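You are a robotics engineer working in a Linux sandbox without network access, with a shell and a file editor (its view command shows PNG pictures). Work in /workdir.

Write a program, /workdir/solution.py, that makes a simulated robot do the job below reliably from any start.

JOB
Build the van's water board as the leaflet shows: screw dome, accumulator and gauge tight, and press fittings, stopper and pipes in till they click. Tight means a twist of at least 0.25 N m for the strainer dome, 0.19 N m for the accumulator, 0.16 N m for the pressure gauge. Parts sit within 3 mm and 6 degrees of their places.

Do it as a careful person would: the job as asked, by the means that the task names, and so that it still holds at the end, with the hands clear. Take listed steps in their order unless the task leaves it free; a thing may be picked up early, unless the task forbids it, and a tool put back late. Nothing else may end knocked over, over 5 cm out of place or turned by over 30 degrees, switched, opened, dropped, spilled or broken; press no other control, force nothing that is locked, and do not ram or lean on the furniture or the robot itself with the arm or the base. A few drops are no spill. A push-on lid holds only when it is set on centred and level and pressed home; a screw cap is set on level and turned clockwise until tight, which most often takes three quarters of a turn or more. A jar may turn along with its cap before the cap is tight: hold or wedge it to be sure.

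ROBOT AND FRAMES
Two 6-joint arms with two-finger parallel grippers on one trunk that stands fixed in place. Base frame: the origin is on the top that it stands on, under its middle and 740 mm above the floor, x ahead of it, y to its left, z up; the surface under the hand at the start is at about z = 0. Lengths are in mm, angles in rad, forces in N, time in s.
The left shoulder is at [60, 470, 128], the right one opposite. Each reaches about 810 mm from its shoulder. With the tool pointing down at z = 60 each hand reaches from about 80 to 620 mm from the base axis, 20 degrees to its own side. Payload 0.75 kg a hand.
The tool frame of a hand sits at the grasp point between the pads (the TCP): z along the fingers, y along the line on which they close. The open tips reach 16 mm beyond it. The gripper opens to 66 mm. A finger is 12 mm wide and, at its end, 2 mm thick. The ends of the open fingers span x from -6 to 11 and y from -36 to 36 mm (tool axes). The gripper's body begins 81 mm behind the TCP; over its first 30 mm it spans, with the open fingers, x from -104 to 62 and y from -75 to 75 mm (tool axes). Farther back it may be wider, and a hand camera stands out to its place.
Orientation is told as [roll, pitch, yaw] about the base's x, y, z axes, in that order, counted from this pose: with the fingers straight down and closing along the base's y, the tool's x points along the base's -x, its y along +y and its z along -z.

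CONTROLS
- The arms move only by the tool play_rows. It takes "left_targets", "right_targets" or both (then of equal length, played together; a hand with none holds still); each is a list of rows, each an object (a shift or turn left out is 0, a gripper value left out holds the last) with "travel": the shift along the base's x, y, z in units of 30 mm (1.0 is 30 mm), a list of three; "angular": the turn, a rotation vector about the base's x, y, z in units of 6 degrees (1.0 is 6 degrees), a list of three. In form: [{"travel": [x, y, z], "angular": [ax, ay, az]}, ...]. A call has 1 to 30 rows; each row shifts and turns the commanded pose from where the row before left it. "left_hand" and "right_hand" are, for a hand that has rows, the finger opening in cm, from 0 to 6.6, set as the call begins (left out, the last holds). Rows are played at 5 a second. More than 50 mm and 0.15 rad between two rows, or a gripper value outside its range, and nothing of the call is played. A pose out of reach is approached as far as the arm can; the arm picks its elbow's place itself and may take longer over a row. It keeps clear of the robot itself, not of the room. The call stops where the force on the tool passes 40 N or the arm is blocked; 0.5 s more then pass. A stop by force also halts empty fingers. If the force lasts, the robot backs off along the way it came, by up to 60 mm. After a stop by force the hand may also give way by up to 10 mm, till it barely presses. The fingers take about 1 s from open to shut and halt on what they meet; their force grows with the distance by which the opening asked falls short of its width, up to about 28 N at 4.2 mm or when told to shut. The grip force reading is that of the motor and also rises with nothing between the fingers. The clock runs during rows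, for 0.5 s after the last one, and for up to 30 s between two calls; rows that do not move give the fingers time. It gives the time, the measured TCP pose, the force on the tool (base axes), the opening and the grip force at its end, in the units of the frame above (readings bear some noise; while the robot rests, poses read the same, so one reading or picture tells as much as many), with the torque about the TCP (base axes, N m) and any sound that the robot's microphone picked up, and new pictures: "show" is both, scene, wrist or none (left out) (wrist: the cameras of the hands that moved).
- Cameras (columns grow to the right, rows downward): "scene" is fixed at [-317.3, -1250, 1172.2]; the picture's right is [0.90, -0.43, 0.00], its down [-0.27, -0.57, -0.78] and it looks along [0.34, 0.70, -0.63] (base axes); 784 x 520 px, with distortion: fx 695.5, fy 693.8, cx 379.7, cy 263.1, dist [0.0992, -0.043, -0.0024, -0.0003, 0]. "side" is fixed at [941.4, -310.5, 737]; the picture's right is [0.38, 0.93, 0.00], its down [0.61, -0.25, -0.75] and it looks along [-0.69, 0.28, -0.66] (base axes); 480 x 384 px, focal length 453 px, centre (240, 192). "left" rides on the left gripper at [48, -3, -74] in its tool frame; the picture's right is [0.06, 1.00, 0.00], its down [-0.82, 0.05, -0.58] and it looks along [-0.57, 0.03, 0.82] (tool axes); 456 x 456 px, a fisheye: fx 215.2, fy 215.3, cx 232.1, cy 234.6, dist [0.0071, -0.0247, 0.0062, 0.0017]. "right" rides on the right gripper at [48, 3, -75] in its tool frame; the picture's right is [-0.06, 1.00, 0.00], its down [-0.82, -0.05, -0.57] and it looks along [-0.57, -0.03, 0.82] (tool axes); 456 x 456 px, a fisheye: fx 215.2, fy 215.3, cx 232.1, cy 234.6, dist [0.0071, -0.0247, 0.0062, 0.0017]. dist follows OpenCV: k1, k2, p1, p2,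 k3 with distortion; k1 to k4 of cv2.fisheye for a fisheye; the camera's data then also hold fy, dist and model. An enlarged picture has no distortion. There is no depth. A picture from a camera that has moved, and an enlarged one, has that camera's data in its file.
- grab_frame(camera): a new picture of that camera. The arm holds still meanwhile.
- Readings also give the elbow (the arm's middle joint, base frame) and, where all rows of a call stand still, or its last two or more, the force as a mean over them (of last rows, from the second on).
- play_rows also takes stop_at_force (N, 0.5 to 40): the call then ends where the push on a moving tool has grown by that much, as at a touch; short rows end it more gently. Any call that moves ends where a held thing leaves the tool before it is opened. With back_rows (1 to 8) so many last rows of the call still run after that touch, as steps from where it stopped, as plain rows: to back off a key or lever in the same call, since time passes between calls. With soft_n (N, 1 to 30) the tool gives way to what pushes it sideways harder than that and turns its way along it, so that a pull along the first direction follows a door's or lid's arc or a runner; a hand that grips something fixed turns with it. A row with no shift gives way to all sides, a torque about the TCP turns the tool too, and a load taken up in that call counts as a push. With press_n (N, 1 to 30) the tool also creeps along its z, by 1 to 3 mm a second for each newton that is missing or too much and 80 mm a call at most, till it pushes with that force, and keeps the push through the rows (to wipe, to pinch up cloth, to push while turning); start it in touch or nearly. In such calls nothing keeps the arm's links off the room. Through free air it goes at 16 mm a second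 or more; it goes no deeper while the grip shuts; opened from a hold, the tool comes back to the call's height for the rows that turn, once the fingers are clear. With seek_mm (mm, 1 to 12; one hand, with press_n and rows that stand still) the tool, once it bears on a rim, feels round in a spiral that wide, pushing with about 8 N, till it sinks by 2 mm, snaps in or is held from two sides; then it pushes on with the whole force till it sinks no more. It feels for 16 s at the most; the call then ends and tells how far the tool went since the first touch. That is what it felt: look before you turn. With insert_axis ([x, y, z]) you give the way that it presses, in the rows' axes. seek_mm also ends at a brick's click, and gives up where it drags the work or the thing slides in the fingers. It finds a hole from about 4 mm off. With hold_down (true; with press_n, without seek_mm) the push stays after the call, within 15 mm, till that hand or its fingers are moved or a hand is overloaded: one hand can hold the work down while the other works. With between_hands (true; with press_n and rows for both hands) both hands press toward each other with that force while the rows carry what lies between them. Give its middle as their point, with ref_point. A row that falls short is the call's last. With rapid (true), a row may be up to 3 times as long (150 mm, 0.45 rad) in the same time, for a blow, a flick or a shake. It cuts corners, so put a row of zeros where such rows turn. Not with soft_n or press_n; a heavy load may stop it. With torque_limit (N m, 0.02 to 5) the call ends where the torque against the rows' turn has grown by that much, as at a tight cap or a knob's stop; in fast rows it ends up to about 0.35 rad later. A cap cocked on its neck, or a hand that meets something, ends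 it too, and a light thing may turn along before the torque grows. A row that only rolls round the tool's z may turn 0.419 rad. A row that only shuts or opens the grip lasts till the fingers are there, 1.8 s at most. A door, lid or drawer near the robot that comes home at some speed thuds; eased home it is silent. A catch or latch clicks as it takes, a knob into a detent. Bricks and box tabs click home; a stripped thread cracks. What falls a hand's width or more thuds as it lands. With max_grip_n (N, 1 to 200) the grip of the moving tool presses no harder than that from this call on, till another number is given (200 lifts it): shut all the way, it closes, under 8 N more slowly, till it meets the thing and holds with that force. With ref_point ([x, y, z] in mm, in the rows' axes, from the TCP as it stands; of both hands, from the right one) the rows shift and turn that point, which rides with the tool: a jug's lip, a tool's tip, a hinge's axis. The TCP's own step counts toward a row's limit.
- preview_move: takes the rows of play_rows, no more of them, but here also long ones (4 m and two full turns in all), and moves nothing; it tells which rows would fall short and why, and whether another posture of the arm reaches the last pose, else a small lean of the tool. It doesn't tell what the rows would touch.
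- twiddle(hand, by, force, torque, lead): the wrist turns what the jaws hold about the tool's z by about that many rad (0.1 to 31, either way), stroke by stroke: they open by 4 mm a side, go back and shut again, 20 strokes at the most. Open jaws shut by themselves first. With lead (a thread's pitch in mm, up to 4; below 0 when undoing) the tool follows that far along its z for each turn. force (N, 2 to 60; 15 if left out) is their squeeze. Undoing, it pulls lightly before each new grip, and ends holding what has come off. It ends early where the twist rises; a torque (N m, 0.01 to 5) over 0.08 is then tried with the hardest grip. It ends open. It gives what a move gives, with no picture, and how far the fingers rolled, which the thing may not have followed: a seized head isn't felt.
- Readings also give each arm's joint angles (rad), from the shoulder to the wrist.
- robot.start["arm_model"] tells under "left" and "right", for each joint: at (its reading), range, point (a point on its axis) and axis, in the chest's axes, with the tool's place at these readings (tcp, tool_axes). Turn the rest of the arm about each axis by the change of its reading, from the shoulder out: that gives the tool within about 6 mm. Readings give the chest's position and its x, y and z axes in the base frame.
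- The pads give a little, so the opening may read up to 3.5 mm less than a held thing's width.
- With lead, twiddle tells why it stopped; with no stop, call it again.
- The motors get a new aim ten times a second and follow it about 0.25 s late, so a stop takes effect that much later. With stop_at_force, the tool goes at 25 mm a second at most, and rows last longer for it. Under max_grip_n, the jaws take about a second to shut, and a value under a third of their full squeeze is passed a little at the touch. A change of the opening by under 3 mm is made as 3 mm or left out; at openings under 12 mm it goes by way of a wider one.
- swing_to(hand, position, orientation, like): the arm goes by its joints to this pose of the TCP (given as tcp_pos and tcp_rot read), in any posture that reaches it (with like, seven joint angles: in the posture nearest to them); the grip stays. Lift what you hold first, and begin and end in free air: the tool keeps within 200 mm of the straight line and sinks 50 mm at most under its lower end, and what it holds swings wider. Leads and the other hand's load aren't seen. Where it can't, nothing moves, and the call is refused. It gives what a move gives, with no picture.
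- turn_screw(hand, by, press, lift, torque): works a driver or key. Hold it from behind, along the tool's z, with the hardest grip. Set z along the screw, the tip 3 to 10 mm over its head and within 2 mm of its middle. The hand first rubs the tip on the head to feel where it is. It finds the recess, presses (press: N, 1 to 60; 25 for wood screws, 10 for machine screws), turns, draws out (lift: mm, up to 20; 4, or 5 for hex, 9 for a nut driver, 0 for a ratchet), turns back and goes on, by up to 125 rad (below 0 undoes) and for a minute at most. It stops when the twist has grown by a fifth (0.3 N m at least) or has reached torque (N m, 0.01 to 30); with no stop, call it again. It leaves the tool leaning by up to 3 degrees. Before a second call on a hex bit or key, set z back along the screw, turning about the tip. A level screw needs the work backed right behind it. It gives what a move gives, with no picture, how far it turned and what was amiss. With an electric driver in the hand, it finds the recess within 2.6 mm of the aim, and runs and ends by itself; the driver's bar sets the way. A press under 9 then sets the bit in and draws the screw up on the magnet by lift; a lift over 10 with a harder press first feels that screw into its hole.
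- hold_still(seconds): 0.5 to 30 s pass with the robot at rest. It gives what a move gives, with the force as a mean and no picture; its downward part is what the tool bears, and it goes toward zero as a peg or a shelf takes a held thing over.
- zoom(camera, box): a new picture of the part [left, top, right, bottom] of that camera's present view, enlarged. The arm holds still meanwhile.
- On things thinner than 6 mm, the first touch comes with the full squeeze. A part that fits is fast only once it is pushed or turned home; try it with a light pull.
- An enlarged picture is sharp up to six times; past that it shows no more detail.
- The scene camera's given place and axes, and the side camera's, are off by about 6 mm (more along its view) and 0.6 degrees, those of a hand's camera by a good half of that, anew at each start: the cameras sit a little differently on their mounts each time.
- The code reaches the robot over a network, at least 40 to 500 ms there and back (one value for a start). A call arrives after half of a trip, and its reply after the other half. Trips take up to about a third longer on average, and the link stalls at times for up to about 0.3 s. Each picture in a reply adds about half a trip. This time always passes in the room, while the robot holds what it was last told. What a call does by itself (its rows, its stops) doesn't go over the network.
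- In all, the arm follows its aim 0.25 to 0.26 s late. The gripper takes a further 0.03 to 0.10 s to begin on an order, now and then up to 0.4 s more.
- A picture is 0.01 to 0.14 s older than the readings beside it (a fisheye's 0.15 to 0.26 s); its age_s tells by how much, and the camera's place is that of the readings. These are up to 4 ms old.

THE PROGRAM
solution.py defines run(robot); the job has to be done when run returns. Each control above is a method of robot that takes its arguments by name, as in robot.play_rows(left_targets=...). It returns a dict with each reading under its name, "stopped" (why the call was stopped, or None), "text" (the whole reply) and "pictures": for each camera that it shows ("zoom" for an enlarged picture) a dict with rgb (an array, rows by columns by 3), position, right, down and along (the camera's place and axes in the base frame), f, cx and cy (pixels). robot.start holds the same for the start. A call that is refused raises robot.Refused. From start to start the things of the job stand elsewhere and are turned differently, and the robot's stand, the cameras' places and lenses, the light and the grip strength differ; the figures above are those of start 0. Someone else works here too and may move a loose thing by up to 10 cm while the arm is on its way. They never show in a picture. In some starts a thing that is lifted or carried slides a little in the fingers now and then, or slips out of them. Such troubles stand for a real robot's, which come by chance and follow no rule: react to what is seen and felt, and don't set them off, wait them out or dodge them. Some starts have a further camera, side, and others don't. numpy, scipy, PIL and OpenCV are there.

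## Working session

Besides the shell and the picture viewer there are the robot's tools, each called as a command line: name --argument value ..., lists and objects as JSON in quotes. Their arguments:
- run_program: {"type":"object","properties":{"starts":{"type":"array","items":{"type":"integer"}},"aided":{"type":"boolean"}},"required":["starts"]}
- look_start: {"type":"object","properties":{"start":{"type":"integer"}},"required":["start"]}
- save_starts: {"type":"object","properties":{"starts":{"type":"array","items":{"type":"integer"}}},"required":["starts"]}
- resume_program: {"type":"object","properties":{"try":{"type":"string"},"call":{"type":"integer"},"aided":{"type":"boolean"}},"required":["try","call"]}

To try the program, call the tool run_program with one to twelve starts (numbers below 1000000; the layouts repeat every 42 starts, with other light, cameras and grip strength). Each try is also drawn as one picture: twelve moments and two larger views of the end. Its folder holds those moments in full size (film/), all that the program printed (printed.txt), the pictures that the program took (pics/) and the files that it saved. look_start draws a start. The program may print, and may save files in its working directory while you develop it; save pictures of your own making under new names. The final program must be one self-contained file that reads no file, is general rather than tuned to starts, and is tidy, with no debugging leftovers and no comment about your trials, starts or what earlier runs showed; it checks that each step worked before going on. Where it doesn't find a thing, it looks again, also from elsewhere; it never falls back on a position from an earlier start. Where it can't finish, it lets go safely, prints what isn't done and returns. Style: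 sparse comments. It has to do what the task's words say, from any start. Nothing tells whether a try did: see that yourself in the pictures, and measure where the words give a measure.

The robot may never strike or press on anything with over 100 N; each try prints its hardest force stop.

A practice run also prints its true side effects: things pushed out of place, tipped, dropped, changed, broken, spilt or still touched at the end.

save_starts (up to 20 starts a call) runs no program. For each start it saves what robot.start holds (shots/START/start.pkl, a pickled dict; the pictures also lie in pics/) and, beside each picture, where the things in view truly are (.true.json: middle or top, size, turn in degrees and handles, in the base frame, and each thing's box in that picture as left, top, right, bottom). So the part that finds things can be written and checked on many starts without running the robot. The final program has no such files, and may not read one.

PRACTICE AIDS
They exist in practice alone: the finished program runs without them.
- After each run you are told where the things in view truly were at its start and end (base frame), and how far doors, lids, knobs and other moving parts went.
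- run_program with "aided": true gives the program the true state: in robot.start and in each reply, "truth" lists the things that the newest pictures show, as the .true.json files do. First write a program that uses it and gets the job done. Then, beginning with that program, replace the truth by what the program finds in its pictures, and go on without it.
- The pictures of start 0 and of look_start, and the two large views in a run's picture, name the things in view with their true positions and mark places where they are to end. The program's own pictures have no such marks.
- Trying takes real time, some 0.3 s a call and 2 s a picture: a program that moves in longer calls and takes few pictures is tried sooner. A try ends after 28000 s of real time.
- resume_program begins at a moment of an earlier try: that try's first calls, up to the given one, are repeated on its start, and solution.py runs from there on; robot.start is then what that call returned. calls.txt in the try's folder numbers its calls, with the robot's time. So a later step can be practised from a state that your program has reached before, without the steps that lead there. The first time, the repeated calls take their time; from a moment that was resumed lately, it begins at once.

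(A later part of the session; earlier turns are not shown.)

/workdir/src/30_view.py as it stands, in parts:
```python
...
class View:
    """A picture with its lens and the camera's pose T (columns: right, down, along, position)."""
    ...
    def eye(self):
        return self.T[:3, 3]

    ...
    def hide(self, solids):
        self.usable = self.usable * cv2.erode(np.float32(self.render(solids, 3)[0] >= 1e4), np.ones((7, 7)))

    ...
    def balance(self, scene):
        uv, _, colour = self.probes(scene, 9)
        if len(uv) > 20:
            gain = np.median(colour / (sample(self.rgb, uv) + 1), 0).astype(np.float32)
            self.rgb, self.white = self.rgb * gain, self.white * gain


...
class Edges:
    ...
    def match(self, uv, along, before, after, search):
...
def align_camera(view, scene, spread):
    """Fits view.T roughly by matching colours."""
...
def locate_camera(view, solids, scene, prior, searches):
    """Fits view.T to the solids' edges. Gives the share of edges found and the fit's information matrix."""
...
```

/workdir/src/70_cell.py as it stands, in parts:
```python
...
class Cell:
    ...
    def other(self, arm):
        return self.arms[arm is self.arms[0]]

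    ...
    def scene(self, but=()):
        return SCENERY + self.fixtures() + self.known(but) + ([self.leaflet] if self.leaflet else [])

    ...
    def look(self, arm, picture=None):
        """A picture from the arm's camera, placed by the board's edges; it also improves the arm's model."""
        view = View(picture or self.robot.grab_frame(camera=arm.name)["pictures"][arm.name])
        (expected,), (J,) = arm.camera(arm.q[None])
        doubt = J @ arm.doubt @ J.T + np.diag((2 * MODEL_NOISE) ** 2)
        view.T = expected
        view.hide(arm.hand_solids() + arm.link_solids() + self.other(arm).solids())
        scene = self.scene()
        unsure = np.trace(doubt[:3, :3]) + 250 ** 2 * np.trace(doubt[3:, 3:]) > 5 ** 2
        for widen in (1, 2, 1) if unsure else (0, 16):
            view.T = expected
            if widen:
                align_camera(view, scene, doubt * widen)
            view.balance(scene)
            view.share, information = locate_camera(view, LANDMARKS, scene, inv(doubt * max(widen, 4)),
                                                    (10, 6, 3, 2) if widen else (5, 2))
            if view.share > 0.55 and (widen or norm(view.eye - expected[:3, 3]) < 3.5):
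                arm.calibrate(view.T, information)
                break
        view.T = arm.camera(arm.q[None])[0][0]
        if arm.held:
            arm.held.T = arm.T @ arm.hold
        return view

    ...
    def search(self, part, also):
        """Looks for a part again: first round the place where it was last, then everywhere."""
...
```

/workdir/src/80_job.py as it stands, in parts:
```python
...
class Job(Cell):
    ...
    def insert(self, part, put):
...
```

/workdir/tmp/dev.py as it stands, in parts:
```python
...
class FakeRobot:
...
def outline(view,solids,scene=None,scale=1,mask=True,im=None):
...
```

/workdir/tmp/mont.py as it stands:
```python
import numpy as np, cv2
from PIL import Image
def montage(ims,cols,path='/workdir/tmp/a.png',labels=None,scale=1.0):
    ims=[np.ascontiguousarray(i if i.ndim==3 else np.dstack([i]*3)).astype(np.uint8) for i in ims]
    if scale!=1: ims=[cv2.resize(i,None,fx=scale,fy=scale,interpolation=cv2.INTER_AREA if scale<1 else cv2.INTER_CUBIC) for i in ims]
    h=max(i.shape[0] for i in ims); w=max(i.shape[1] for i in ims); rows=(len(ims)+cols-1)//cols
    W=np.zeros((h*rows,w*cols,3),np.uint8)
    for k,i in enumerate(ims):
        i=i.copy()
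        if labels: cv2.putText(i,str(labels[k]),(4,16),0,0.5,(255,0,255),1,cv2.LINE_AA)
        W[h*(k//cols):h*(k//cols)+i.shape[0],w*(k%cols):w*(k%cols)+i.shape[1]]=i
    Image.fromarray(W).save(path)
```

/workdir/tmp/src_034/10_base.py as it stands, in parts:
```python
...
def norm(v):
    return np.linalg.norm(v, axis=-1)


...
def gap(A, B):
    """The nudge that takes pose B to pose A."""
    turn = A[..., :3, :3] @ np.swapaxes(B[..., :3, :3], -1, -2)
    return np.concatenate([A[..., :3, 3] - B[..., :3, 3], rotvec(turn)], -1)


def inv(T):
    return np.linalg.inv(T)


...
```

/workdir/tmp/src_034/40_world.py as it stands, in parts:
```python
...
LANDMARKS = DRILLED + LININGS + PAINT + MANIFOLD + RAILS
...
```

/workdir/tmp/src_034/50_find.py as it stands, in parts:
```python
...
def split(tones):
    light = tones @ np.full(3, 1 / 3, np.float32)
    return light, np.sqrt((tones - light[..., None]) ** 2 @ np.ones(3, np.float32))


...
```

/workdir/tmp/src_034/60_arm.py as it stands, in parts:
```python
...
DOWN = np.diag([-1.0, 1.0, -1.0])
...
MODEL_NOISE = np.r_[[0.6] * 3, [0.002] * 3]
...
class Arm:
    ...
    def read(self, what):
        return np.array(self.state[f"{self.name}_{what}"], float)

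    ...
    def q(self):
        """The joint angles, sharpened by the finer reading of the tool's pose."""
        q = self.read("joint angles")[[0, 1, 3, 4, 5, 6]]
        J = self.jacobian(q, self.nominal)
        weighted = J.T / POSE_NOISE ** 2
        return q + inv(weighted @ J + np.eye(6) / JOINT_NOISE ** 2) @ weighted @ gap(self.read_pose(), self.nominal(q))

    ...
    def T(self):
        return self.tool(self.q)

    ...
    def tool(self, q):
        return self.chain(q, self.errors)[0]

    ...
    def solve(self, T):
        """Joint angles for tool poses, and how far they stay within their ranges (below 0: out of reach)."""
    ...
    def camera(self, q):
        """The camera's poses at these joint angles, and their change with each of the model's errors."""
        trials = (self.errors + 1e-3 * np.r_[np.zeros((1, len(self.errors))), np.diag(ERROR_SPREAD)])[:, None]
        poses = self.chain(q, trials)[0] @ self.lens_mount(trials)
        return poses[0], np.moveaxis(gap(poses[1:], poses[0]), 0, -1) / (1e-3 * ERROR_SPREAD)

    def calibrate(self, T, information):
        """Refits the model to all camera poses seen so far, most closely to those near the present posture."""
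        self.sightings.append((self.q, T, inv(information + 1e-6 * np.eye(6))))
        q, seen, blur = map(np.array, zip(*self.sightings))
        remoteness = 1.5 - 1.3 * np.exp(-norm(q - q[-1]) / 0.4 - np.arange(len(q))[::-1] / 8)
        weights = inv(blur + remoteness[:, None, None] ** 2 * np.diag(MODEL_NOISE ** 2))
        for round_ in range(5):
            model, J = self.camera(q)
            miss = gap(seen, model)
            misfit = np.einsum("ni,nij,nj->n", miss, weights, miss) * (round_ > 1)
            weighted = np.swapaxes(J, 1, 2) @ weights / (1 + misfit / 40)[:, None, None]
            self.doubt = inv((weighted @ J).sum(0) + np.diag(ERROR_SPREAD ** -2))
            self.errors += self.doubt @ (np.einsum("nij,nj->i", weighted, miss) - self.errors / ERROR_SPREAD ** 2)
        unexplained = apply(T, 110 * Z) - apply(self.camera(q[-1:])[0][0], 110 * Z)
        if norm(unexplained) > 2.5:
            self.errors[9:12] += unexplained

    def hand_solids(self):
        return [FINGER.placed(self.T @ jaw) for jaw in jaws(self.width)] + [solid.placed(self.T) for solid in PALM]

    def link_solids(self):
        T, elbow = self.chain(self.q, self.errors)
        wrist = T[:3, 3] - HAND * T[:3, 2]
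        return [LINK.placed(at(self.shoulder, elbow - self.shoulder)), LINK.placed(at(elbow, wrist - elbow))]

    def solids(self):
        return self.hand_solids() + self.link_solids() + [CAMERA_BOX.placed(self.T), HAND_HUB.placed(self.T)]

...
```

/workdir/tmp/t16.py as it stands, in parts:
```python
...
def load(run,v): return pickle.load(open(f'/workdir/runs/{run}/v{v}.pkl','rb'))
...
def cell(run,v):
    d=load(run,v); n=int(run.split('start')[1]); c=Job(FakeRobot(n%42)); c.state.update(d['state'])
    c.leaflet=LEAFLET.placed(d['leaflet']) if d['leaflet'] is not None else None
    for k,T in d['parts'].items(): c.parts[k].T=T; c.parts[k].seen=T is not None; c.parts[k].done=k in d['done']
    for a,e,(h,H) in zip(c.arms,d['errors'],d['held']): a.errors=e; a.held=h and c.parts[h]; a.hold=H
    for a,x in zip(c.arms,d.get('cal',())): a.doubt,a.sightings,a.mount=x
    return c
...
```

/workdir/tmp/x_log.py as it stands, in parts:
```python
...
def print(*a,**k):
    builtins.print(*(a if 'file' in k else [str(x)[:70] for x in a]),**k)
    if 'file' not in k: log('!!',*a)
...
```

View /workdir/tmp/stop50.png

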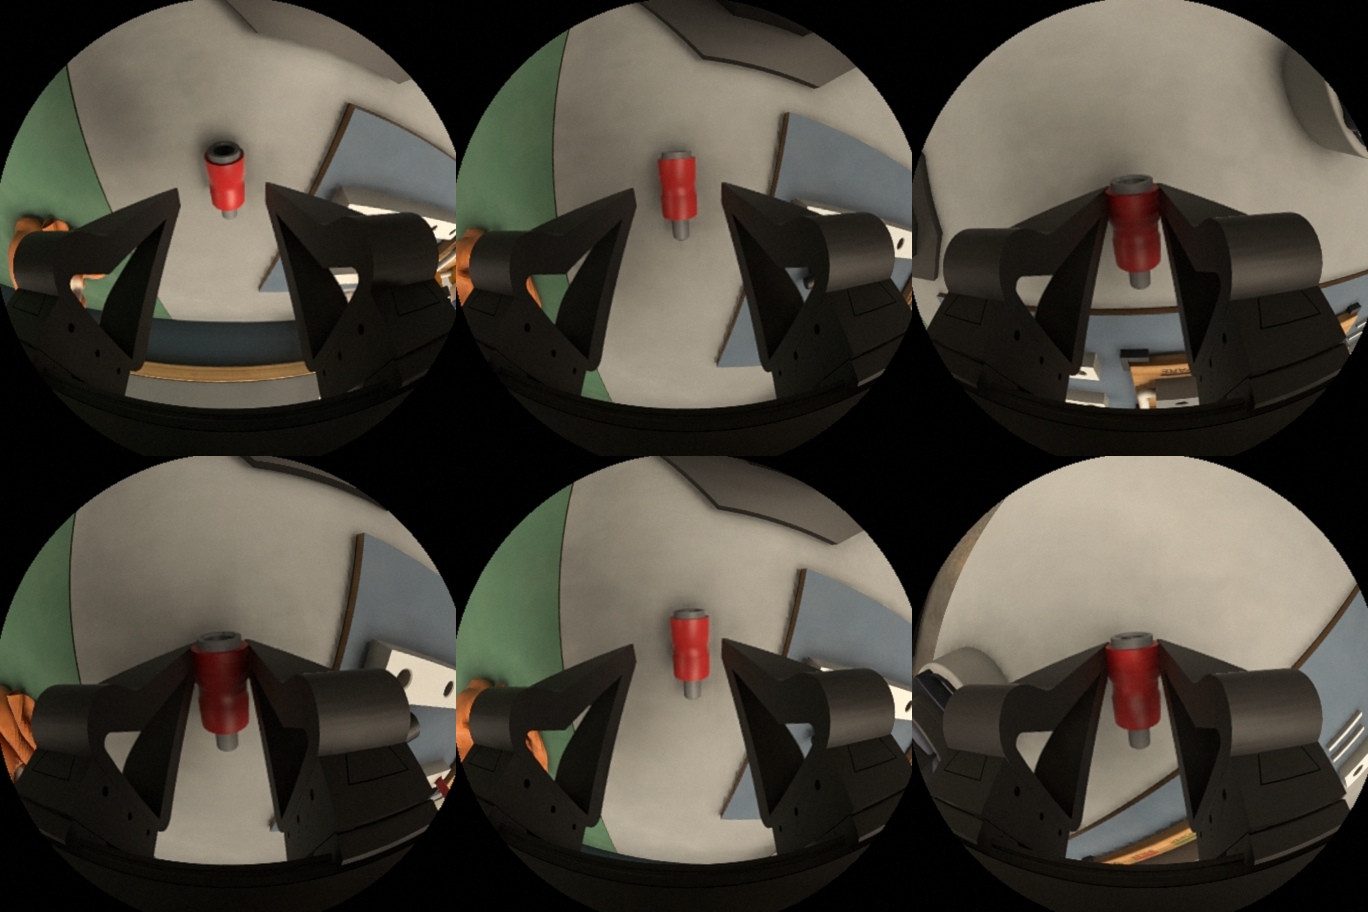

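```bash
cd /workdir && cat tmp/t16.py && cat src/30_view.py && cat src/50_find.py | head -80
```

```text
from dev import *
def load(run,v): return pickle.load(open(f'/workdir/runs/{run}/v{v}.pkl','rb'))
def crop(v,P,size=60,solids=None,scene=None,px=380):
    uv=v.project(P); h=size*v.focal[0]/norm(P-v.eye); k=px/2/h
    M=np.array([[k,0,px/2-uv[0]*k],[0,k,px/2-uv[1]*k]])
    im=np.ascontiguousarray(np.clip(cv2.warpAffine(v.rgb+(1-v.usable[...,None])*[0,25,0],M,(px,px),flags=cv2.INTER_CUBIC),0,255).astype(np.uint8))
    for s in solids or []:
        p,_=s.edges(apply(inv(s.T),v.eye))
        for u in v.project(apply(s.T,p)): cv2.circle(im,tuple(np.int32((M@np.r_[u,1])*16)),8,(0,255,255),-1,cv2.LINE_AA,4)
    return im
def cell(run,v):
    d=load(run,v); n=int(run.split('start')[1]); c=Job(FakeRobot(n%42)); c.state.update(d['state'])
    c.leaflet=LEAFLET.placed(d['leaflet']) if d['leaflet'] is not None else None
    for k,T in d['parts'].items(): c.parts[k].T=T; c.parts[k].seen=T is not None; c.parts[k].done=k in d['done']
    for a,e,(h,H) in zip(c.arms,d['errors'],d['held']): a.errors=e; a.held=h and c.parts[h]; a.hold=H
    for a,x in zip(c.arms,d.get('cal',())): a.doubt,a.sightings,a.mount=x
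    return c
if __name__=='__main__':
    run,name=sys.argv[1:3]; ims=[]; size=float(os.environ.get('S',60))
    for v in map(int,sys.argv[3:]):
        d=load(run,v); p=[p for p in kit() if p.name==name][0]; p.T=d['parts'][name]
        ims.append(crop(unpack(d['view']),p.centre,size,[p]))
    montage(ims,4)
# ---------------------------------------------------------------- pictures

PIXEL_ORIGIN = 0.5
FISHEYE_RIM = 1.085
EDGE_WORTH = 0.1
RANDOM = np.random.default_rng(0)


class View:
    """A picture with its lens and the camera's pose T (columns: right, down, along, position)."""

    def __init__(self, picture):
        self.rgb = np.asarray(picture["rgb"], np.float32)
        self.white = np.full(3, 255.0)
        self.focal = np.array([picture["f"], picture.get("fy", picture["f"])], float)
        self.centre = np.array([picture["cx"], picture["cy"]], float) - PIXEL_ORIGIN
        self.dist = picture.get("dist")
        self.fisheye = picture.get("model") == "fisheye"
        axes = np.array([picture["right"], picture["down"], picture["along"]], float).T
        self.T = pose(Rotation.from_matrix(axes).as_matrix(), picture["position"])
        self.usable = np.ones(self.rgb.shape[:2], np.float32)
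        if self.fisheye:
            rows, columns = np.indices(self.usable.shape)
            self.usable *= np.hypot(columns - self.centre[0], rows - self.centre[1]) < FISHEYE_RIM * self.focal[0]

    @property
    def eye(self):
        return self.T[:3, 3]

    def bend(self, t):
        k = self.dist
        return 1 + t * t * (k[0] + t * t * (k[1] + t * t * (k[2] + t * t * k[3])))

    def distort(self, ab):
        if self.dist is None:
            return ab
        k1, k2, p1, p2, k3 = self.dist
        a, b = ab[..., 0], ab[..., 1]
        rr = a * a + b * b
        scale = 1 + rr * (k1 + rr * (k2 + rr * k3))
        return np.stack([a * scale + 2 * p1 * a * b + p2 * (rr + 2 * a * a),
                         b * scale + p1 * (rr + 2 * b * b) + 2 * p2 * a * b], -1)

    def lens(self, P):
        """Pixels of points given in the camera's frame."""
        if self.fisheye:
            r = np.hypot(P[..., :1], P[..., 1:2]) + 1e-9
            t = np.minimum(np.arctan2(r, P[..., 2:]), 1.5)
            return self.centre + self.focal * P[..., :2] * (t * self.bend(t) / r)
        ab = P[..., :2] / np.maximum(P[..., 2:], 1e-3)
        return self.centre + self.focal * self.distort(ab if self.dist is None else np.clip(ab, -1.3, 1.3))

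    def project(self, P):
        return self.lens((P - self.eye) @ self.T[:3, :3])

    def rays(self, uv):
        seen = (np.asarray(uv, float) - self.centre) / self.focal
        if self.fisheye:
            t = r = norm(seen)[..., None] + 1e-9
            for _ in range(6):
                t = r / self.bend(np.minimum(t, 1.3))
            local = np.concatenate([seen / r * np.sin(t), np.cos(t)], -1)
        else:
            ab = seen
            for _ in range(8):
                ab = ab + seen - self.distort(ab)
            local = unit(np.concatenate([ab, np.ones_like(ab[..., :1])], -1))
        return local @ self.T[:3, :3].T

    def render(self, solids, step):
        """Images of the solids' depth, colour and index, cast at every step-th pixel."""
        height, width = self.usable.shape
        rows, columns = (np.arange(n // step) * step + (step - 1) / 2 for n in (height, width))
        depth, colour, owner = cast(solids, self.eye, self.rays(grid(rows, columns)[:, ::-1]))
        image = np.c_[np.minimum(depth, 1e4), owner, colour].reshape(len(rows), -1, 5).astype(np.float32)
        sharp = cv2.resize(image[..., :2], (width, height), interpolation=cv2.INTER_NEAREST)
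        return sharp[..., 0], cv2.resize(image[..., 2:], (width, height)), sharp[..., 1].astype(int)

    def hide(self, solids):
        self.usable = self.usable * cv2.erode(np.float32(self.render(solids, 3)[0] >= 1e4), np.ones((7, 7)))

    def probes(self, scene, step):
        """Pixels that should show the kit board or its margin, with their points and colours."""
        uv = grid(*(np.arange(3, n, step) for n in self.usable.shape[::-1]))
        uv = uv[sample(self.usable, uv) > 0.99]
        rays = self.rays(uv)
        depth, colour, _ = cast(scene, self.eye, rays)
        points = self.eye + rays * np.minimum(depth, 1e4)[:, None]
        near = BOARD.distance(points) < 55
        return uv[near], points[near], colour[near]

    def balance(self, scene):
        uv, _, colour = self.probes(scene, 9)
        if len(uv) > 20:
            gain = np.median(colour / (sample(self.rgb, uv) + 1), 0).astype(np.float32)
            self.rgb, self.white = self.rgb * gain, self.white * gain


def sample(image, uv, how=cv2.INTER_LINEAR):
    flat = np.asarray(uv, np.float32).reshape(-1, 2)
    padded = np.zeros((len(flat) // 1024 + 1, 1024, 2), np.float32)
    padded.reshape(-1, 2)[:len(flat)] = flat
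    values = cv2.remap(image, padded, None, how).reshape((-1,) + image.shape[2:])
    return values[:len(flat)].reshape(np.shape(uv)[:-1] + image.shape[2:])


class Edges:
    """Points on the edges of some solids that a view should show, and where its picture has them."""

    def __init__(self, view, solids, scene, search, spacing=3.0, contrast=22.0):
        self.view = view
        points, steps, owner = [], [], []
        for k, solid in enumerate(solids):
            p, step = solid.edges(apply(inv(solid.T), view.eye))
            points.append(apply(solid.T, p))
            steps.append(step @ solid.T[:3, :3].T)
            owner.append(np.full(len(p), k))
        points, steps, owner = map(np.concatenate, (points, steps, owner))
        uv = view.project(points)
        along = view.project(points + steps) - uv
        run = np.cumsum(np.minimum(norm(along), spacing)) // spacing
        keep = np.flatnonzero((np.diff(run, prepend=0) > 0) & (sample(view.usable, uv) > 0.99))
        points, owner, uv, along = points[keep], owner[keep], uv[keep], unit(along[keep])
        normal = along[:, ::-1] * [1, -1]

        sides = uv[:, None] + normal[:, None] * np.array([-1.6, -0.06, 0.06, 1.6])[:, None]
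        depth, colour, _ = cast(scene, view.eye, view.rays(sides.reshape(-1, 2)))
        depth, colour = depth.reshape(-1, 4), np.minimum(colour, view.white).reshape(-1, 4, 3)
        step = colour[:, 2] - colour[:, 1]
        clutter = norm(colour[:, 1] - colour[:, 0]) + norm(colour[:, 3] - colour[:, 2])
        distance = norm(points - view.eye)
        good = (depth[:, 1:3].max(1) > distance - 0.5) & (depth.min(1) > 0.8 * distance - 5)
        good &= (norm(step) > contrast) & (clutter < 0.6 * norm(step)) & np.isfinite(depth).all(1)
        self.points, self.owner, self.normal = points[good], owner[good], normal[good]
        blur = np.array([s.blur for s in solids])[self.owner] * view.focal[0] / distance[good]
        self.sigma = np.hypot(0.3, blur)
        self.match(uv[good], along[good], colour[good, 0], colour[good, 3], search)

    def match(self, uv, along, before, after, search):
        offsets = np.arange(-search - 2, search + 2.1, 0.5)
        line = uv[:, None] + self.normal[:, None] * offsets[:, None]
        profile = sum(sample(self.view.rgb, line + k * along[:, None], cv2.INTER_CUBIC) for k in (-1, 0, 1)) / 3
        usable = sample(self.view.usable, line) > 0.99
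        step = after - before
        size = norm(step)[:, None]
        level = np.einsum("nsc,nc->ns", profile, unit(step))
        slope = level[:, 5:-3] - level[:, 3:-5] + 0.5 * (level[:, 6:-2] - level[:, 2:-6])
        wrong = norm(profile[:, :-8] - before[:, None]) ** 2 + norm(profile[:, 8:] - after[:, None]) ** 2
        score = np.minimum(slope / size, 0.6) / (1 + wrong / (60 + 0.3 * size) ** 2)
        score *= (usable[:, :-8] & usable[:, 8:]) * (1 - 0.3 * (offsets[4:-4] / search) ** 2)
        peak = (slope[:, 1:-1] >= slope[:, :-2]) & (slope[:, 1:-1] > slope[:, 2:]) & (slope[:, 1:-1] > 8)
        score = np.where(peak, score[:, 1:-1], 0)
        rows, best = np.arange(len(uv)), score.argmax(1)
        a, b, c = (slope[rows, best + k] for k in range(3))
        shift = offsets[5:-5][best] + 0.25 * np.clip((a - c) / np.minimum(a - 2 * b + c, -1e-6), -1, 1)
        self.seen = uv + self.normal * shift[:, None]
        self.weight = np.clip(score[rows, best] * 4 - 0.15, 0, 1)

    def error(self, points=None):
        uv = self.view.project(self.points if points is None else points)
        return np.sum((uv - self.seen) * self.normal, -1)

    def gradient(self, points, pivot):
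        """Change of the error as the points shift and turn about the pivot."""
        by_shift = ((self.error(points + 0.01 * np.eye(3)[:, None]) - self.error(points)) / 0.01).T
        return np.c_[by_shift, np.cross(points - pivot, by_shift)]

    def trust(self, error, scale):
        return self.weight / self.sigma ** 2 / (1 + (error / np.hypot(scale, self.sigma)) ** 2) ** 2


def climb(score, mean, spread, rounds, batch):
    """Maximises a score over parameter vectors by the cross-entropy method; spread is a covariance."""
    for _ in range(rounds):
        tries = RANDOM.multivariate_normal(mean, spread, batch, check_valid="ignore")
        tries[0] = mean
        best = tries[np.argsort(-score(tries))[:batch // 7]]
        spread = 0.7 * (best - mean).T @ (best - mean) / len(best) + 0.15 * spread
        mean = best.mean(0)
    return mean


def align_camera(view, scene, spread):
    """Fits view.T roughly by matching colours."""
    def features(rgb):
        log = np.log(rgb + 10.0)
        light = log.mean(-1)
        return np.stack([light * 1.2, (log[..., 0] - log[..., 2]) * 2, (log[..., 1] - light) * 3], -1).astype(np.float32)

    def agreement(nudges):
        seen = sample(image, view.lens(apply(inv(nudged(view.T, nudges)), points)))
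        valid, error = seen[..., 3] > 0.99, seen[..., :3] - features(colour)
        error -= ((error * valid[..., None]).sum(1) / (valid.sum(1)[:, None] + 1))[:, None]
        return (valid / (1 + (error ** 2).sum(-1) / 0.09)).sum(1) / (valid.sum(1) + 0.1 * len(points))

    _, points, colour = view.probes(scene, 7)
    image = np.dstack([features(cv2.GaussianBlur(view.rgb, (0, 0), 2)), view.usable])
    if len(points) > 50:
        view.T = nudged(view.T, climb(agreement, np.zeros(6), spread, 10, 200))


def locate_camera(view, solids, scene, prior, searches):
    """Fits view.T to the solids' edges. Gives the share of edges found and the fit's information matrix."""
    first = view.T
    for search in searches:
        edges = Edges(view, solids, scene, search, spacing=4.0)
        if len(edges.points) < 30:
            return 0.0, np.zeros((6, 6))
        for scale in np.geomspace(search * 0.7, max(search * 0.15, 0.6), 6):
            error, J = edges.error(), -edges.gradient(edges.points, view.eye)
            weighted = J.T * edges.trust(error, scale) * EDGE_WORTH
            step = np.linalg.solve(weighted @ J + prior, -weighted @ error - prior @ gap(view.T, first))
            view.T = nudged(view.T, step)
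    found = (np.abs(edges.error()) < 0.6 + edges.sigma) & (edges.weight > 0)
    return found.mean(), weighted @ J


# ---------------------------------------------------------------- finding things

def survey_heights():
    eye = np.array([330, 0, 2e4])
    rays = unit(grid(np.arange(0, 720, 2), np.arange(-600, 600, 2), [0]) - eye)
    heights = eye[2] + rays[:, 2] * np.minimum(cast(GROUND, eye, rays)[0], -eye[2] / rays[:, 2])
    return cv2.erode(np.float32(heights).reshape(360, 600), np.ones((3, 3)))


HEIGHTS = survey_heights()


def ground(P):
    return sample(HEIGHTS, (P[..., 1::-1] + [600, 0]) / 2, cv2.INTER_NEAREST)


def posed(part, middle, heading, tilt):
    R = spin(2, heading) @ spin(1, tilt)
    return pose(R, middle - R @ part.middle)


def dropped(part, T):
    shell = apply(T, part.shell)
    return shifted(T, Z * (ground(shell) - shell[..., 2]).max(-1)[..., None])


def settled(part, T):
    """The pose in which the ground would let the part stand at that place, if it is near T; else T."""
    heading, tilt = grid(compass(24), np.arange(0, 0.42, 0.02)).T
    poses = dropped(part, posed(part, apply(T, part.middle), heading, tilt))
    lowest = poses[apply(poses, [part.middle])[:, 0, 2].argmin()]
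    near = angle(lowest[:3, 2], T[:3, 2]) < 0.2 and abs(lowest[2, 3] - T[2, 3]) < 5 and T[2, 3] < PLATE_TOP
    return lowest if near else T


def tone(rgb):
    return np.log(np.asarray(rgb, np.float32) + 25)


def split(tones):
    light = tones @ np.full(3, 1 / 3, np.float32)
    return light, np.sqrt((tones - light[..., None]) ** 2 @ np.ones(3, np.float32))


class Evidence:
    """A view compared with the known scene: what is odd in it may be explained by a further thing.
    Veils are solids whose looks are not known."""

    def __init__(self, view, scene, veils):
        self.view = view
        depth, colour, owner = view.render(scene + veils, 2)
        valid = view.usable * cv2.erode(np.float32((owner >= 0) & (owner < len(scene))), np.ones((5, 5)))
        seen = tone(cv2.GaussianBlur(view.rgb, (0, 0), 0.8))
        difference = seen - tone(np.minimum(colour, view.white))
        light, hue = split(difference)
        weight = (valid * np.exp(-(hue / 0.08) ** 2 - (light / 0.25) ** 2))[..., None]
        sums = cv2.GaussianBlur(cv2.resize(np.dstack([weight * difference, weight]), None, fx=0.125, fy=0.125,
                                           interpolation=cv2.INTER_AREA), (0, 0), 6)
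        lighting = cv2.resize(sums[..., :3] / (sums[..., 3:] + 0.02), valid.shape[::-1])
        difference -= lighting
        for k in np.flatnonzero(np.bincount(owner[valid > 0]) > 1500):
            difference[owner == k] -= np.median(difference[(owner == k) & (valid > 0)][::5], 0).clip(-0.2, 0.2)
        light, hue = split(difference)
        odd = np.log1p((light / np.where(light > 0, 0.09, 0.25)) ** 2 + (hue / (0.05 + 0.1 * split(tone(colour))[1])) ** 2)
        odd = cv2.morphologyEx(np.float32(np.minimum(odd, 3)), cv2.MORPH_OPEN, np.ones((3, 3)))
        self.seen = np.dstack([seen - lighting, odd])
        self.behind = np.dstack([colour, depth * valid])

    def support(self, points, colours, cover, opacity):
        """How much better these colours fit the picture at these points than the backdrop does, and where they show."""
        uv = self.view.project(points)
        seen, behind = sample(self.seen, uv), sample(self.behind, uv, cv2.INTER_NEAREST)
        shown = behind[..., 3] > norm(points - self.view.eye) - 3
        model = tone(np.minimum(behind[..., :3] + cover * (colours - behind[..., :3]), self.view.white))
        light, hue = split(seen[..., :3] - model)
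        wrong = np.log1p((light / 0.3 / opacity) ** 2 + (hue / (0.08 + 0.3 * split(model)[1]) / opacity) ** 2)
        return shown * (seen[..., 3] - 0.5 - np.minimum(wrong, 3) * (0.3 + 0.7 * seen[..., 3] / 3)), shown

    def weigh(self, thing, poses):
        """The support for a thing at each of these poses and the area that shows of it, in pixels."""
```

```bash
cd /workdir && cat tmp/dev.py | head -40; cat > tmp/t40.py <<'E'
from t16 import *
import json
from PIL import Image
d='/workdir/runs/035_start1031/pics/859_right'
pic=json.load(open(d+'.json')); pic['rgb']=np.array(Image.open(d+'.png').convert('RGB'))
for trial in range(14):
    c=cell('036_start1031',86); arm=c.arms[1]
    cam=View(pic).T; tool=cam@inv(arm.mount)
    e=arm.errors.copy(); arm.errors=0*e; q=arm.solve(tool)[0]; arm.errors=e
    c.state['right_joint angles']=np.insert(q,2,0); c.state['right_tcp_pos']=tool[:3,3]
    c.state['right_tcp_rot']=Rotation.from_matrix(tool[:3,:3]@DOWN).as_euler('xyz'); c.state['right_grip_width']=22.4
    h=load('036_start1031',87)['held'][1]; arm.held=c.parts[h[0]]; arm.hold=h[1]; arm.held.T=arm.T@arm.hold
    (ex,),(J,)=arm.camera(arm.q[None]); doubt=J@arm.doubt@J.T+np.diag((2*MODEL_NOISE)**2)
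    v=c.look(arm,pic)
    print(round(v.share,2),gap(v.T,ex).round(2),np.sqrt(np.diag(doubt)).round(3), np.sqrt(np.diag(arm.sightings[-1][2])).round(3))
E
cd tmp && python3 t40.py
```

```text
import os; os.environ['OMP_NUM_THREADS']='1'; os.environ['OPENBLAS_NUM_THREADS']='1'
import sys,pickle,time,glob; sys.path[:0]=['/workdir/tmp']
for _f in sorted(glob.glob('/workdir/src/[0-9]*.py')): exec(compile(open(_f).read(),_f,'exec'))
from mont import montage
cv2.setNumThreads(1)
np.set_printoptions(linewidth=200,suppress=True,precision=2)
def unpack(d):
    v=View.__new__(View); v.__dict__.update(d); dec=lambda x:cv2.imdecode(x,-1) if x.ndim==1 else x; v.rgb=np.float32(dec(v.rgb)*v.white/255); v.usable=np.float32(dec(v.usable)); return v
class FakeRobot:
    class Refused(Exception): pass
    def __init__(s,n): s.start=pickle.load(open(f'/workdir/shots/{n}/start.pkl','rb'))
def outline(view,solids,scene=None,scale=1,mask=True,im=None):
    if im is None:
        im=np.clip(view.rgb+(1-view.usable[...,None])*[0,30,0]*mask,0,255).astype(np.uint8)
        im=cv2.resize(im,None,fx=scale,fy=scale,interpolation=cv2.INTER_CUBIC)
    if not solids: return im
    e=Edges(view,solids,scene or SCENERY+solids,2,spacing=3,contrast=10)
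    for (u,v),er,w in zip(view.project(e.points),e.error(),e.weight):
        c=(255,0,0) if w<=0 else (0,255,0) if abs(er)<.8 else (255,0,255)
        cv2.circle(im,(int(((u+.5)*scale-.5)*16),int(((v+.5)*scale-.5)*16)),10,c,-1,cv2.LINE_AA,4)
    return im
0.82 [ 0.7   0.48  0.49  0.   -0.    0.  ] [1.24 1.27 1.24 0.   0.   0.  ] [991.64 985.1  964.35  49.43   5.25  51.99]
0.82 [ 0.7   0.48  0.49  0.   -0.    0.  ] [1.24 1.27 1.24 0.   0.   0.  ] [991.64 985.1  964.35  49.43   5.25  51.99]
0.82 [ 0.7   0.48  0.49  0.   -0.    0.  ] [1.24 1.27 1.24 0.   0.   0.  ] [991.64 985.1  964.35  49.43   5.25  51.99]
0.82 [ 0.7   0.48  0.49  0.   -0.    0.  ] [1.24 1.27 1.24 0.   0.   0.  ] [991.64 985.1  964.35  49.43   5.25  51.99]
0.82 [ 0.7   0.48  0.49  0.   -0.    0.  ] [1.24 1.27 1.24 0.   0.   0.  ] [991.64 985.1  964.35  49.43   5.25  51.99]
0.82 [ 0.7   0.48  0.49  0.   -0.    0.  ] [1.24 1.27 1.24 0.   0.   0.  ] [991.64 985.1  964.35  49.43   5.25  51.99]
0.82 [ 0.7   0.48  0.49  0.   -0.    0.  ] [1.24 1.27 1.24 0.   0.   0.  ] [991.64 985.1  964.35  49.43   5.25  51.99]
0.82 [ 0.7   0.48  0.49  0.   -0.    0.  ] [1.24 1.27 1.24 0.   0.   0.  ] [991.64 985.1  964.35  49.43   5.25  51.99]
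0.82 [ 0.7   0.48  0.49  0.   -0.    0.  ] [1.24 1.27 1.24 0.   0.   0.  ] [991.64 985.1  964.35  49.43   5.25  51.99]
0.82 [ 0.7   0.48  0.49  0.   -0.    0.  ] [1.24 1.27 1.24 0.   0.   0.  ] [991.64 985.1  964.35  49.43   5.25  51.99]
0.82 [ 0.7   0.48  0.49  0.   -0.    0.  ] [1.24 1.27 1.24 0.   0.   0.  ] [991.64 985.1  964.35  49.43   5.25  51.99]
0.82 [ 0.7   0.48  0.49  0.   -0.    0.  ] [1.24 1.27 1.24 0.   0.   0.  ] [991.64 985.1  964.35  49.43   5.25  51.99]
0.82 [ 0.7   0.48  0.49  0.   -0.    0.  ] [1.24 1.27 1.24 0.   0.   0.  ] [991.64 985.1  964.35  49.43   5.25  51.99]
0.82 [ 0.7   0.48  0.49  0.   -0.    0.  ] [1.24 1.27 1.24 0.   0.   0.  ] [991.64 985.1  964.35  49.43   5.25  51.99]
```

```bash
cd /workdir && cat >> tmp/t40.py <<'E'
print('widened')
ims=[]
for trial in range(10):
    view=View(pic); view.T=ex; view.hide(arm.hand_solids()+arm.link_solids()+c.other(arm).solids()); scene=c.scene()
    align_camera(view,scene,doubt*16); g1=gap(view.T,ex); view.balance(scene)
    share,I=locate_camera(view,LANDMARKS,scene,inv(doubt*16),(10,6,3,2))
    print(round(share,2),g1.round(2),gap(view.T,ex).round(2),np.sqrt(np.diag(inv(I+1e-6*np.eye(6)))).round(2))
    if trial<2: ims.append(outline(view,LANDMARKS,scene,2)[440:900,200:760])
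ims.append(outline(v,LANDMARKS,scene,2)[440:900,200:760])
Image.fromarray(np.hstack(ims)).save('/workdir/tmp/stop50b.png')
E
sed -i 's/range(14)/range(1)/' tmp/t40.py; cd tmp && python3 t40.py; cd ..; grep -h "look[0-9]* [lr]" runs/034_start*/dbg.txt runs/036_start*/dbg.txt | python3 -c "
import sys,re,numpy as np
R=[]
for l in sys.stdin:
    m=re.match(r'\s*look(\d+) (\w) (\S+) \[(.*)\]',l)
    R.append([int(m[1]),float(m[3]),np.linalg.norm([float(x) for x in m[4].split()])])
R=np.array(R); R=R[R[:,0]>14]
print(len(R),'failed',(R[:,1]<=.55).sum(),'shift>2.5',(R[:,2]>2.5).sum(), np.sort(R[:,2])[-25:].round(1))
"
```

```text
0.82 [ 0.7   0.48  0.49  0.   -0.    0.  ] [1.24 1.27 1.24 0.   0.   0.  ] [991.64 985.1  964.35  49.43   5.25  51.99]
widened
0.96 [-23.58 -11.13  22.46   0.06  -0.01   0.03] [-23.57 -11.46  22.19   0.04  -0.01   0.05] [994.09 995.49 979.79  32.82   4.5   34.8 ]
0.94 [-27.28  -5.47  22.64   0.05  -0.02   0.02] [-27.36  -5.77  22.29   0.03  -0.02   0.04] [994.11 994.05 979.76  32.83   4.45  35.61]
0.93 [-27.51  -0.69  15.81   0.02  -0.04   0.  ] [-27.61  -0.86  15.53   0.01  -0.04   0.01] [994.77 992.24 978.63  33.5    4.53  38.1 ]
0.93 [-29.61  -3.61  24.73   0.04  -0.02   0.01] [-29.7   -3.9   24.37   0.02  -0.02   0.02] [996.39 994.95 981.29  32.75   4.38  35.55]
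0.89 [-16.66  -2.3   24.08   0.02   0.02   0.01] [-16.65  -2.41  23.99   0.02   0.02   0.02] [995.71 993.63 978.28  34.58   4.57  34.67]
0.94 [-25.23  -0.02  19.86   0.02  -0.02   0.01] [-25.33  -0.17  19.61   0.01  -0.02   0.01] [994.48 991.96 978.44  32.34   4.51  35.27]
0.94 [-25.68  -7.56  20.32   0.06  -0.02   0.02] [-25.73  -7.88  19.98   0.03  -0.02   0.04] [992.79 993.59 978.    32.81   4.5   35.79]
0.91 [-26.73  -1.62  28.69   0.03   0.     0.02] [-26.86  -1.78  28.41   0.02   0.     0.02] [995.77 994.8  981.21  36.64   4.37  38.08]
0.93 [-27.27  -3.87  26.55   0.05  -0.01   0.01] [-27.38  -4.26  26.1    0.03  -0.     0.04] [994.38 994.35 980.48  37.     4.4   39.15]
0.98 [-23.73  -2.96  30.12   0.03   0.02   0.01] [-23.84  -3.23  29.79   0.02   0.02   0.02] [994.93 992.57 980.42  34.07   4.39  34.46]
1604 failed 8 shift>2.5 6 [1.6 1.7 1.7 1.7 1.8 1.8 1.8 1.8 1.9 1.9 1.9 2.  2.1 2.1 2.2 2.2 2.3 2.3
 2.3 2.5 2.5 2.8 3.3 3.5 4.8]
```

View /workdir/tmp/stop50b.png

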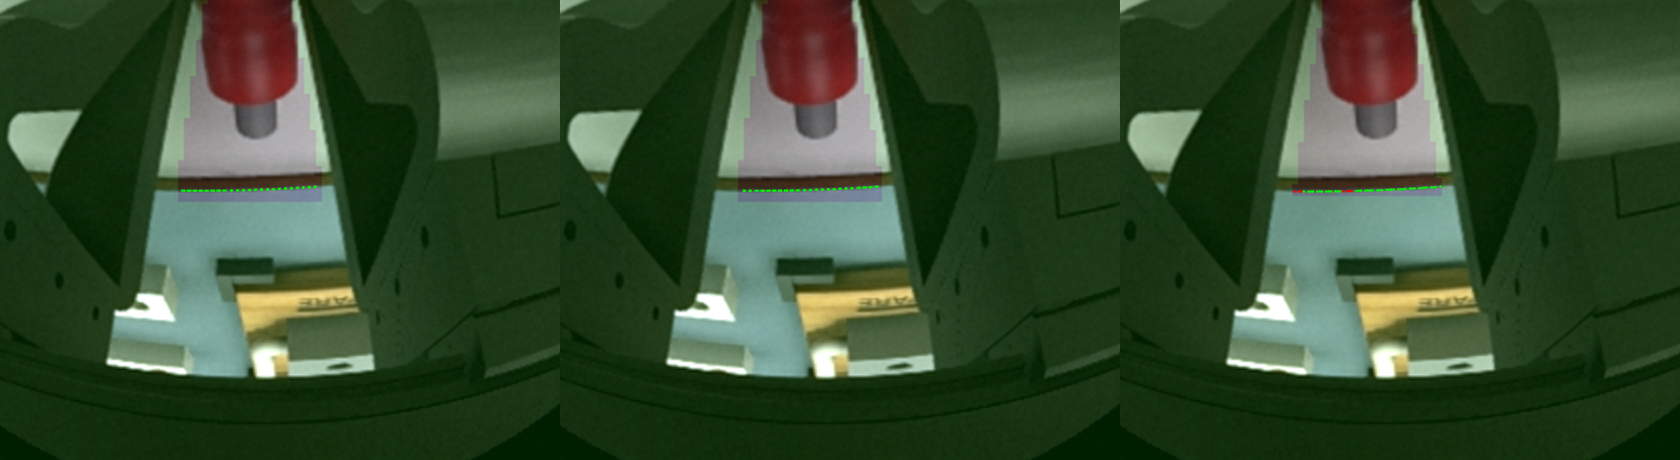

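```bash
cd /workdir/tmp && cat > t41.py <<'E'
from t16 import *
import re
first=[];rest=[]
for d in sorted(glob.glob('/workdir/runs/03[46]_start*')):
    n=max(int(re.search(r'v(\d+)',f.split('/')[-1])[1]) for f in glob.glob(d+'/v*.pkl'))
    D=load(d.split('/')[-1],n)
    for doubt,S,_ in D['cal']:
        s=[np.sqrt(np.trace(b[:3,:3])) for q,T,b in S]
        first.append(s[:7]); rest+=s[7:]
print(np.array(first).round(1))
rest=np.sort(rest); print(len(rest),np.percentile(rest,[10,50,80,90,95,98]).round(2),rest[-60:].round(1))
E
python3 t41.py
```

```text
[[0.8 0.5 1.  1.5 2.2 1.9 2.2]
 [1.  1.4 2.2 2.6 1.2 0.9 0.7]
 [0.7 0.6 0.9 1.5 2.5 2.4 2.3]
 [0.8 1.3 1.9 2.1 1.  0.8 0.6]
 [0.8 0.6 1.  1.4 1.9 2.1 2. ]
 [0.9 1.2 2.  2.3 1.  0.8 0.6]
 [0.7 0.6 0.9 1.4 2.1 2.3 2.3]
 [0.8 1.2 1.9 2.3 1.  0.8 0.6]
 [0.7 0.5 1.  1.5 2.2 2.1 2.2]
 [0.8 1.5 2.1 2.2 1.  0.8 0.6]
 [0.7 0.5 1.1 1.6 2.9 2.7 2.7]
 [0.8 1.2 2.  2.4 1.  0.9 0.6]
 [0.7 0.6 1.  1.5 2.7 2.9 1.9]
 [0.9 1.4 1.9 2.4 1.  0.8 0.6]
 [0.8 0.6 1.  1.5 2.3 2.1 2.3]
 [0.8 1.5 2.1 2.3 1.  0.9 0.6]
 [0.7 0.6 0.9 1.6 2.3 2.2 2.3]
 [1.2 1.4 1.9 2.4 1.  0.9 0.6]
 [0.7 0.6 0.9 1.5 2.1 2.5 2.2]
 [0.8 1.2 1.9 2.1 1.  0.8 0.6]
 [0.8 0.6 1.  1.4 2.  2.2 2.1]
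 [1.1 1.3 1.8 2.5 1.  0.9 0.6]
 [0.7 0.6 1.  1.4 2.4 2.3 2.3]
 [0.9 1.6 2.2 2.6 1.  0.9 0.6]
 [0.7 0.6 0.9 1.4 2.3 2.2 2.2]
 [1.  1.2 1.9 2.5 1.1 0.9 0.6]
 [0.8 0.6 1.1 1.5 2.6 2.7 2.3]
 [1.  1.3 2.1 2.6 1.1 0.8 0.6]]
1597 [ 0.41  0.63  0.87  1.14  2.06 10.73] [   3.     3.1    3.2    3.2    3.4    3.4    3.9    3.9    4.4    4.7    4.9    5.3    5.4    5.7    5.8    6.     6.3    6.4    7.2    7.2    7.4    7.7    7.7    7.9    8.3    8.4    8.8   10.7
   11.6   15.7   15.8   16.    16.1   16.4   18.4   23.3   23.9   25.6  492.2  533.2 1204.3 1352.4 1381.3 1392.7 1406.9 1423.7 1436.8 1457.5 1461.6 1527.  1655.8 1685.6 1699.5 1701.5 1703.8 1709.4
 1709.7 1710.8 1718.6 1724.2]
```

```bash
cd /workdir && cp -r src tmp/src_035 && python3 - <<'E'
def sub(f,a,b):
    s=open(f).read(); assert s.count(a)==1,(f,a,s.count(a)); open(f,'w').write(s.replace(a,b))
sub('src/30_view.py',"Gives the share of edges found and the fit's information matrix.","Gives the share of edges found and the fit's covariance.")
sub('src/30_view.py',"return 0.0, np.zeros((6, 6))","return 0.0, 1e6 * np.eye(6)")
sub('src/30_view.py',"return found.mean(), weighted @ J","return found.mean(), inv(weighted @ J + 1e-6 * np.eye(6))")
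sub('src/60_arm.py',"def calibrate(self, T, information):","def calibrate(self, T, spread):")
sub('src/60_arm.py',"(self.q, T, inv(information + 1e-6 * np.eye(6)))","(self.q, T, spread)")
sub('src/70_cell.py',"""            view.share, information = locate_camera(view, LANDMARKS, scene, inv(doubt * max(widen, 4)),
                                                    (10, 6, 3, 2) if widen else (5, 2))
            if view.share > 0.55 and (widen or norm(view.eye - expected[:3, 3]) < 3.5):
                arm.calibrate(view.T, information)
""","""            view.share, spread = locate_camera(view, LANDMARKS, scene, inv(doubt * max(widen, 4)),
                                               (10, 6, 3, 2) if widen else (5, 2))
            firm, near = np.trace(spread[:3, :3]) < 6 ** 2, norm(view.eye - expected[:3, 3]) < 3.5
            if view.share > 0.55 and (firm if widen else near):
                arm.calibrate(view.T, spread)
""")
E
grep -n "information\|locate_camera" src/*.py; ./build.sh && python3 -c "import solution" && cd tmp && cat > t42.py <<'E'
from t16 import *
import json
from PIL import Image
d='/workdir/runs/035_start1031/pics/859_right'
pic=json.load(open(d+'.json')); pic['rgb']=np.array(Image.open(d+'.png').convert('RGB'))
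for off in (0,2,3,4,6,-3,-6):
    c=cell('036_start1031',86); arm=c.arms[1]
    tool=View(pic).T@inv(arm.mount)
    e=arm.errors.copy(); arm.errors=0*e; q=arm.solve(tool)[0]; arm.errors=e; e[9]+=off
    c.state['right_joint angles']=np.insert(q,2,0); c.state['right_tcp_pos']=tool[:3,3]
    c.state['right_tcp_rot']=Rotation.from_matrix(tool[:3,:3]@DOWN).as_euler('xyz'); c.state['right_grip_width']=22.4
    h=load('036_start1031',87)['held'][1]; arm.held=c.parts[h[0]]; arm.hold=h[1]; arm.held.T=arm.T@arm.hold
    ex=arm.camera(arm.q[None])[0][0]; v=c.look(arm,pic); print(off,round(v.share,2),gap(v.T,ex).round(2))
n=[]
for s in range(42):
    c=Job(FakeRobot(s))
    for arm in c.arms: c.look(arm,c.robot.start['pictures'][arm.name])
    n.append([len(a.sightings) for a in c.arms])
print(np.array(n).T)
E
python3 t42.py
```

```text
src/30_view.py:202:def locate_camera(view, solids, scene, prior, searches):
src/70_cell.py:59:            view.share, spread = locate_camera(view, LANDMARKS, scene, inv(doubt * max(widen, 4)),
0 0.82 [ 0.7   0.48  0.49  0.   -0.    0.  ]
2 0.77 [-1.29  0.51  0.52  0.   -0.    0.  ]
3 0.78 [-2.28  0.52  0.52  0.   -0.    0.  ]
4 0.82 [-1.1  -0.32 -1.02  0.   -0.    0.  ]
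6 0.77 [-1.99 -0.34 -1.82  0.   -0.    0.  ]
-3 0.8 [0. 0. 0. 0. 0. 0.]
-6 0.8 [0. 0. 0. 0. 0. 0.]
[[1 1 1 1 1 1 1 1 1 1 1 1 1 1 1 1 1 1 1 1 1 1 1 1 1 1 1 1 1 1 1 1 1 1 1 1 1 1 1 1 1 1]
 [1 1 1 1 1 1 1 1 1 1 1 1 1 1 1 1 1 1 1 1 1 1 1 1 1 1 1 1 1 1 1 1 1 1 1 1 1 1 1 1 1 1]]
```

```bash
cd /workdir && cp solution.py tmp/sol_037.py && grep -c "pickle\|truth\|open(" solution.py
```

```text
0
```

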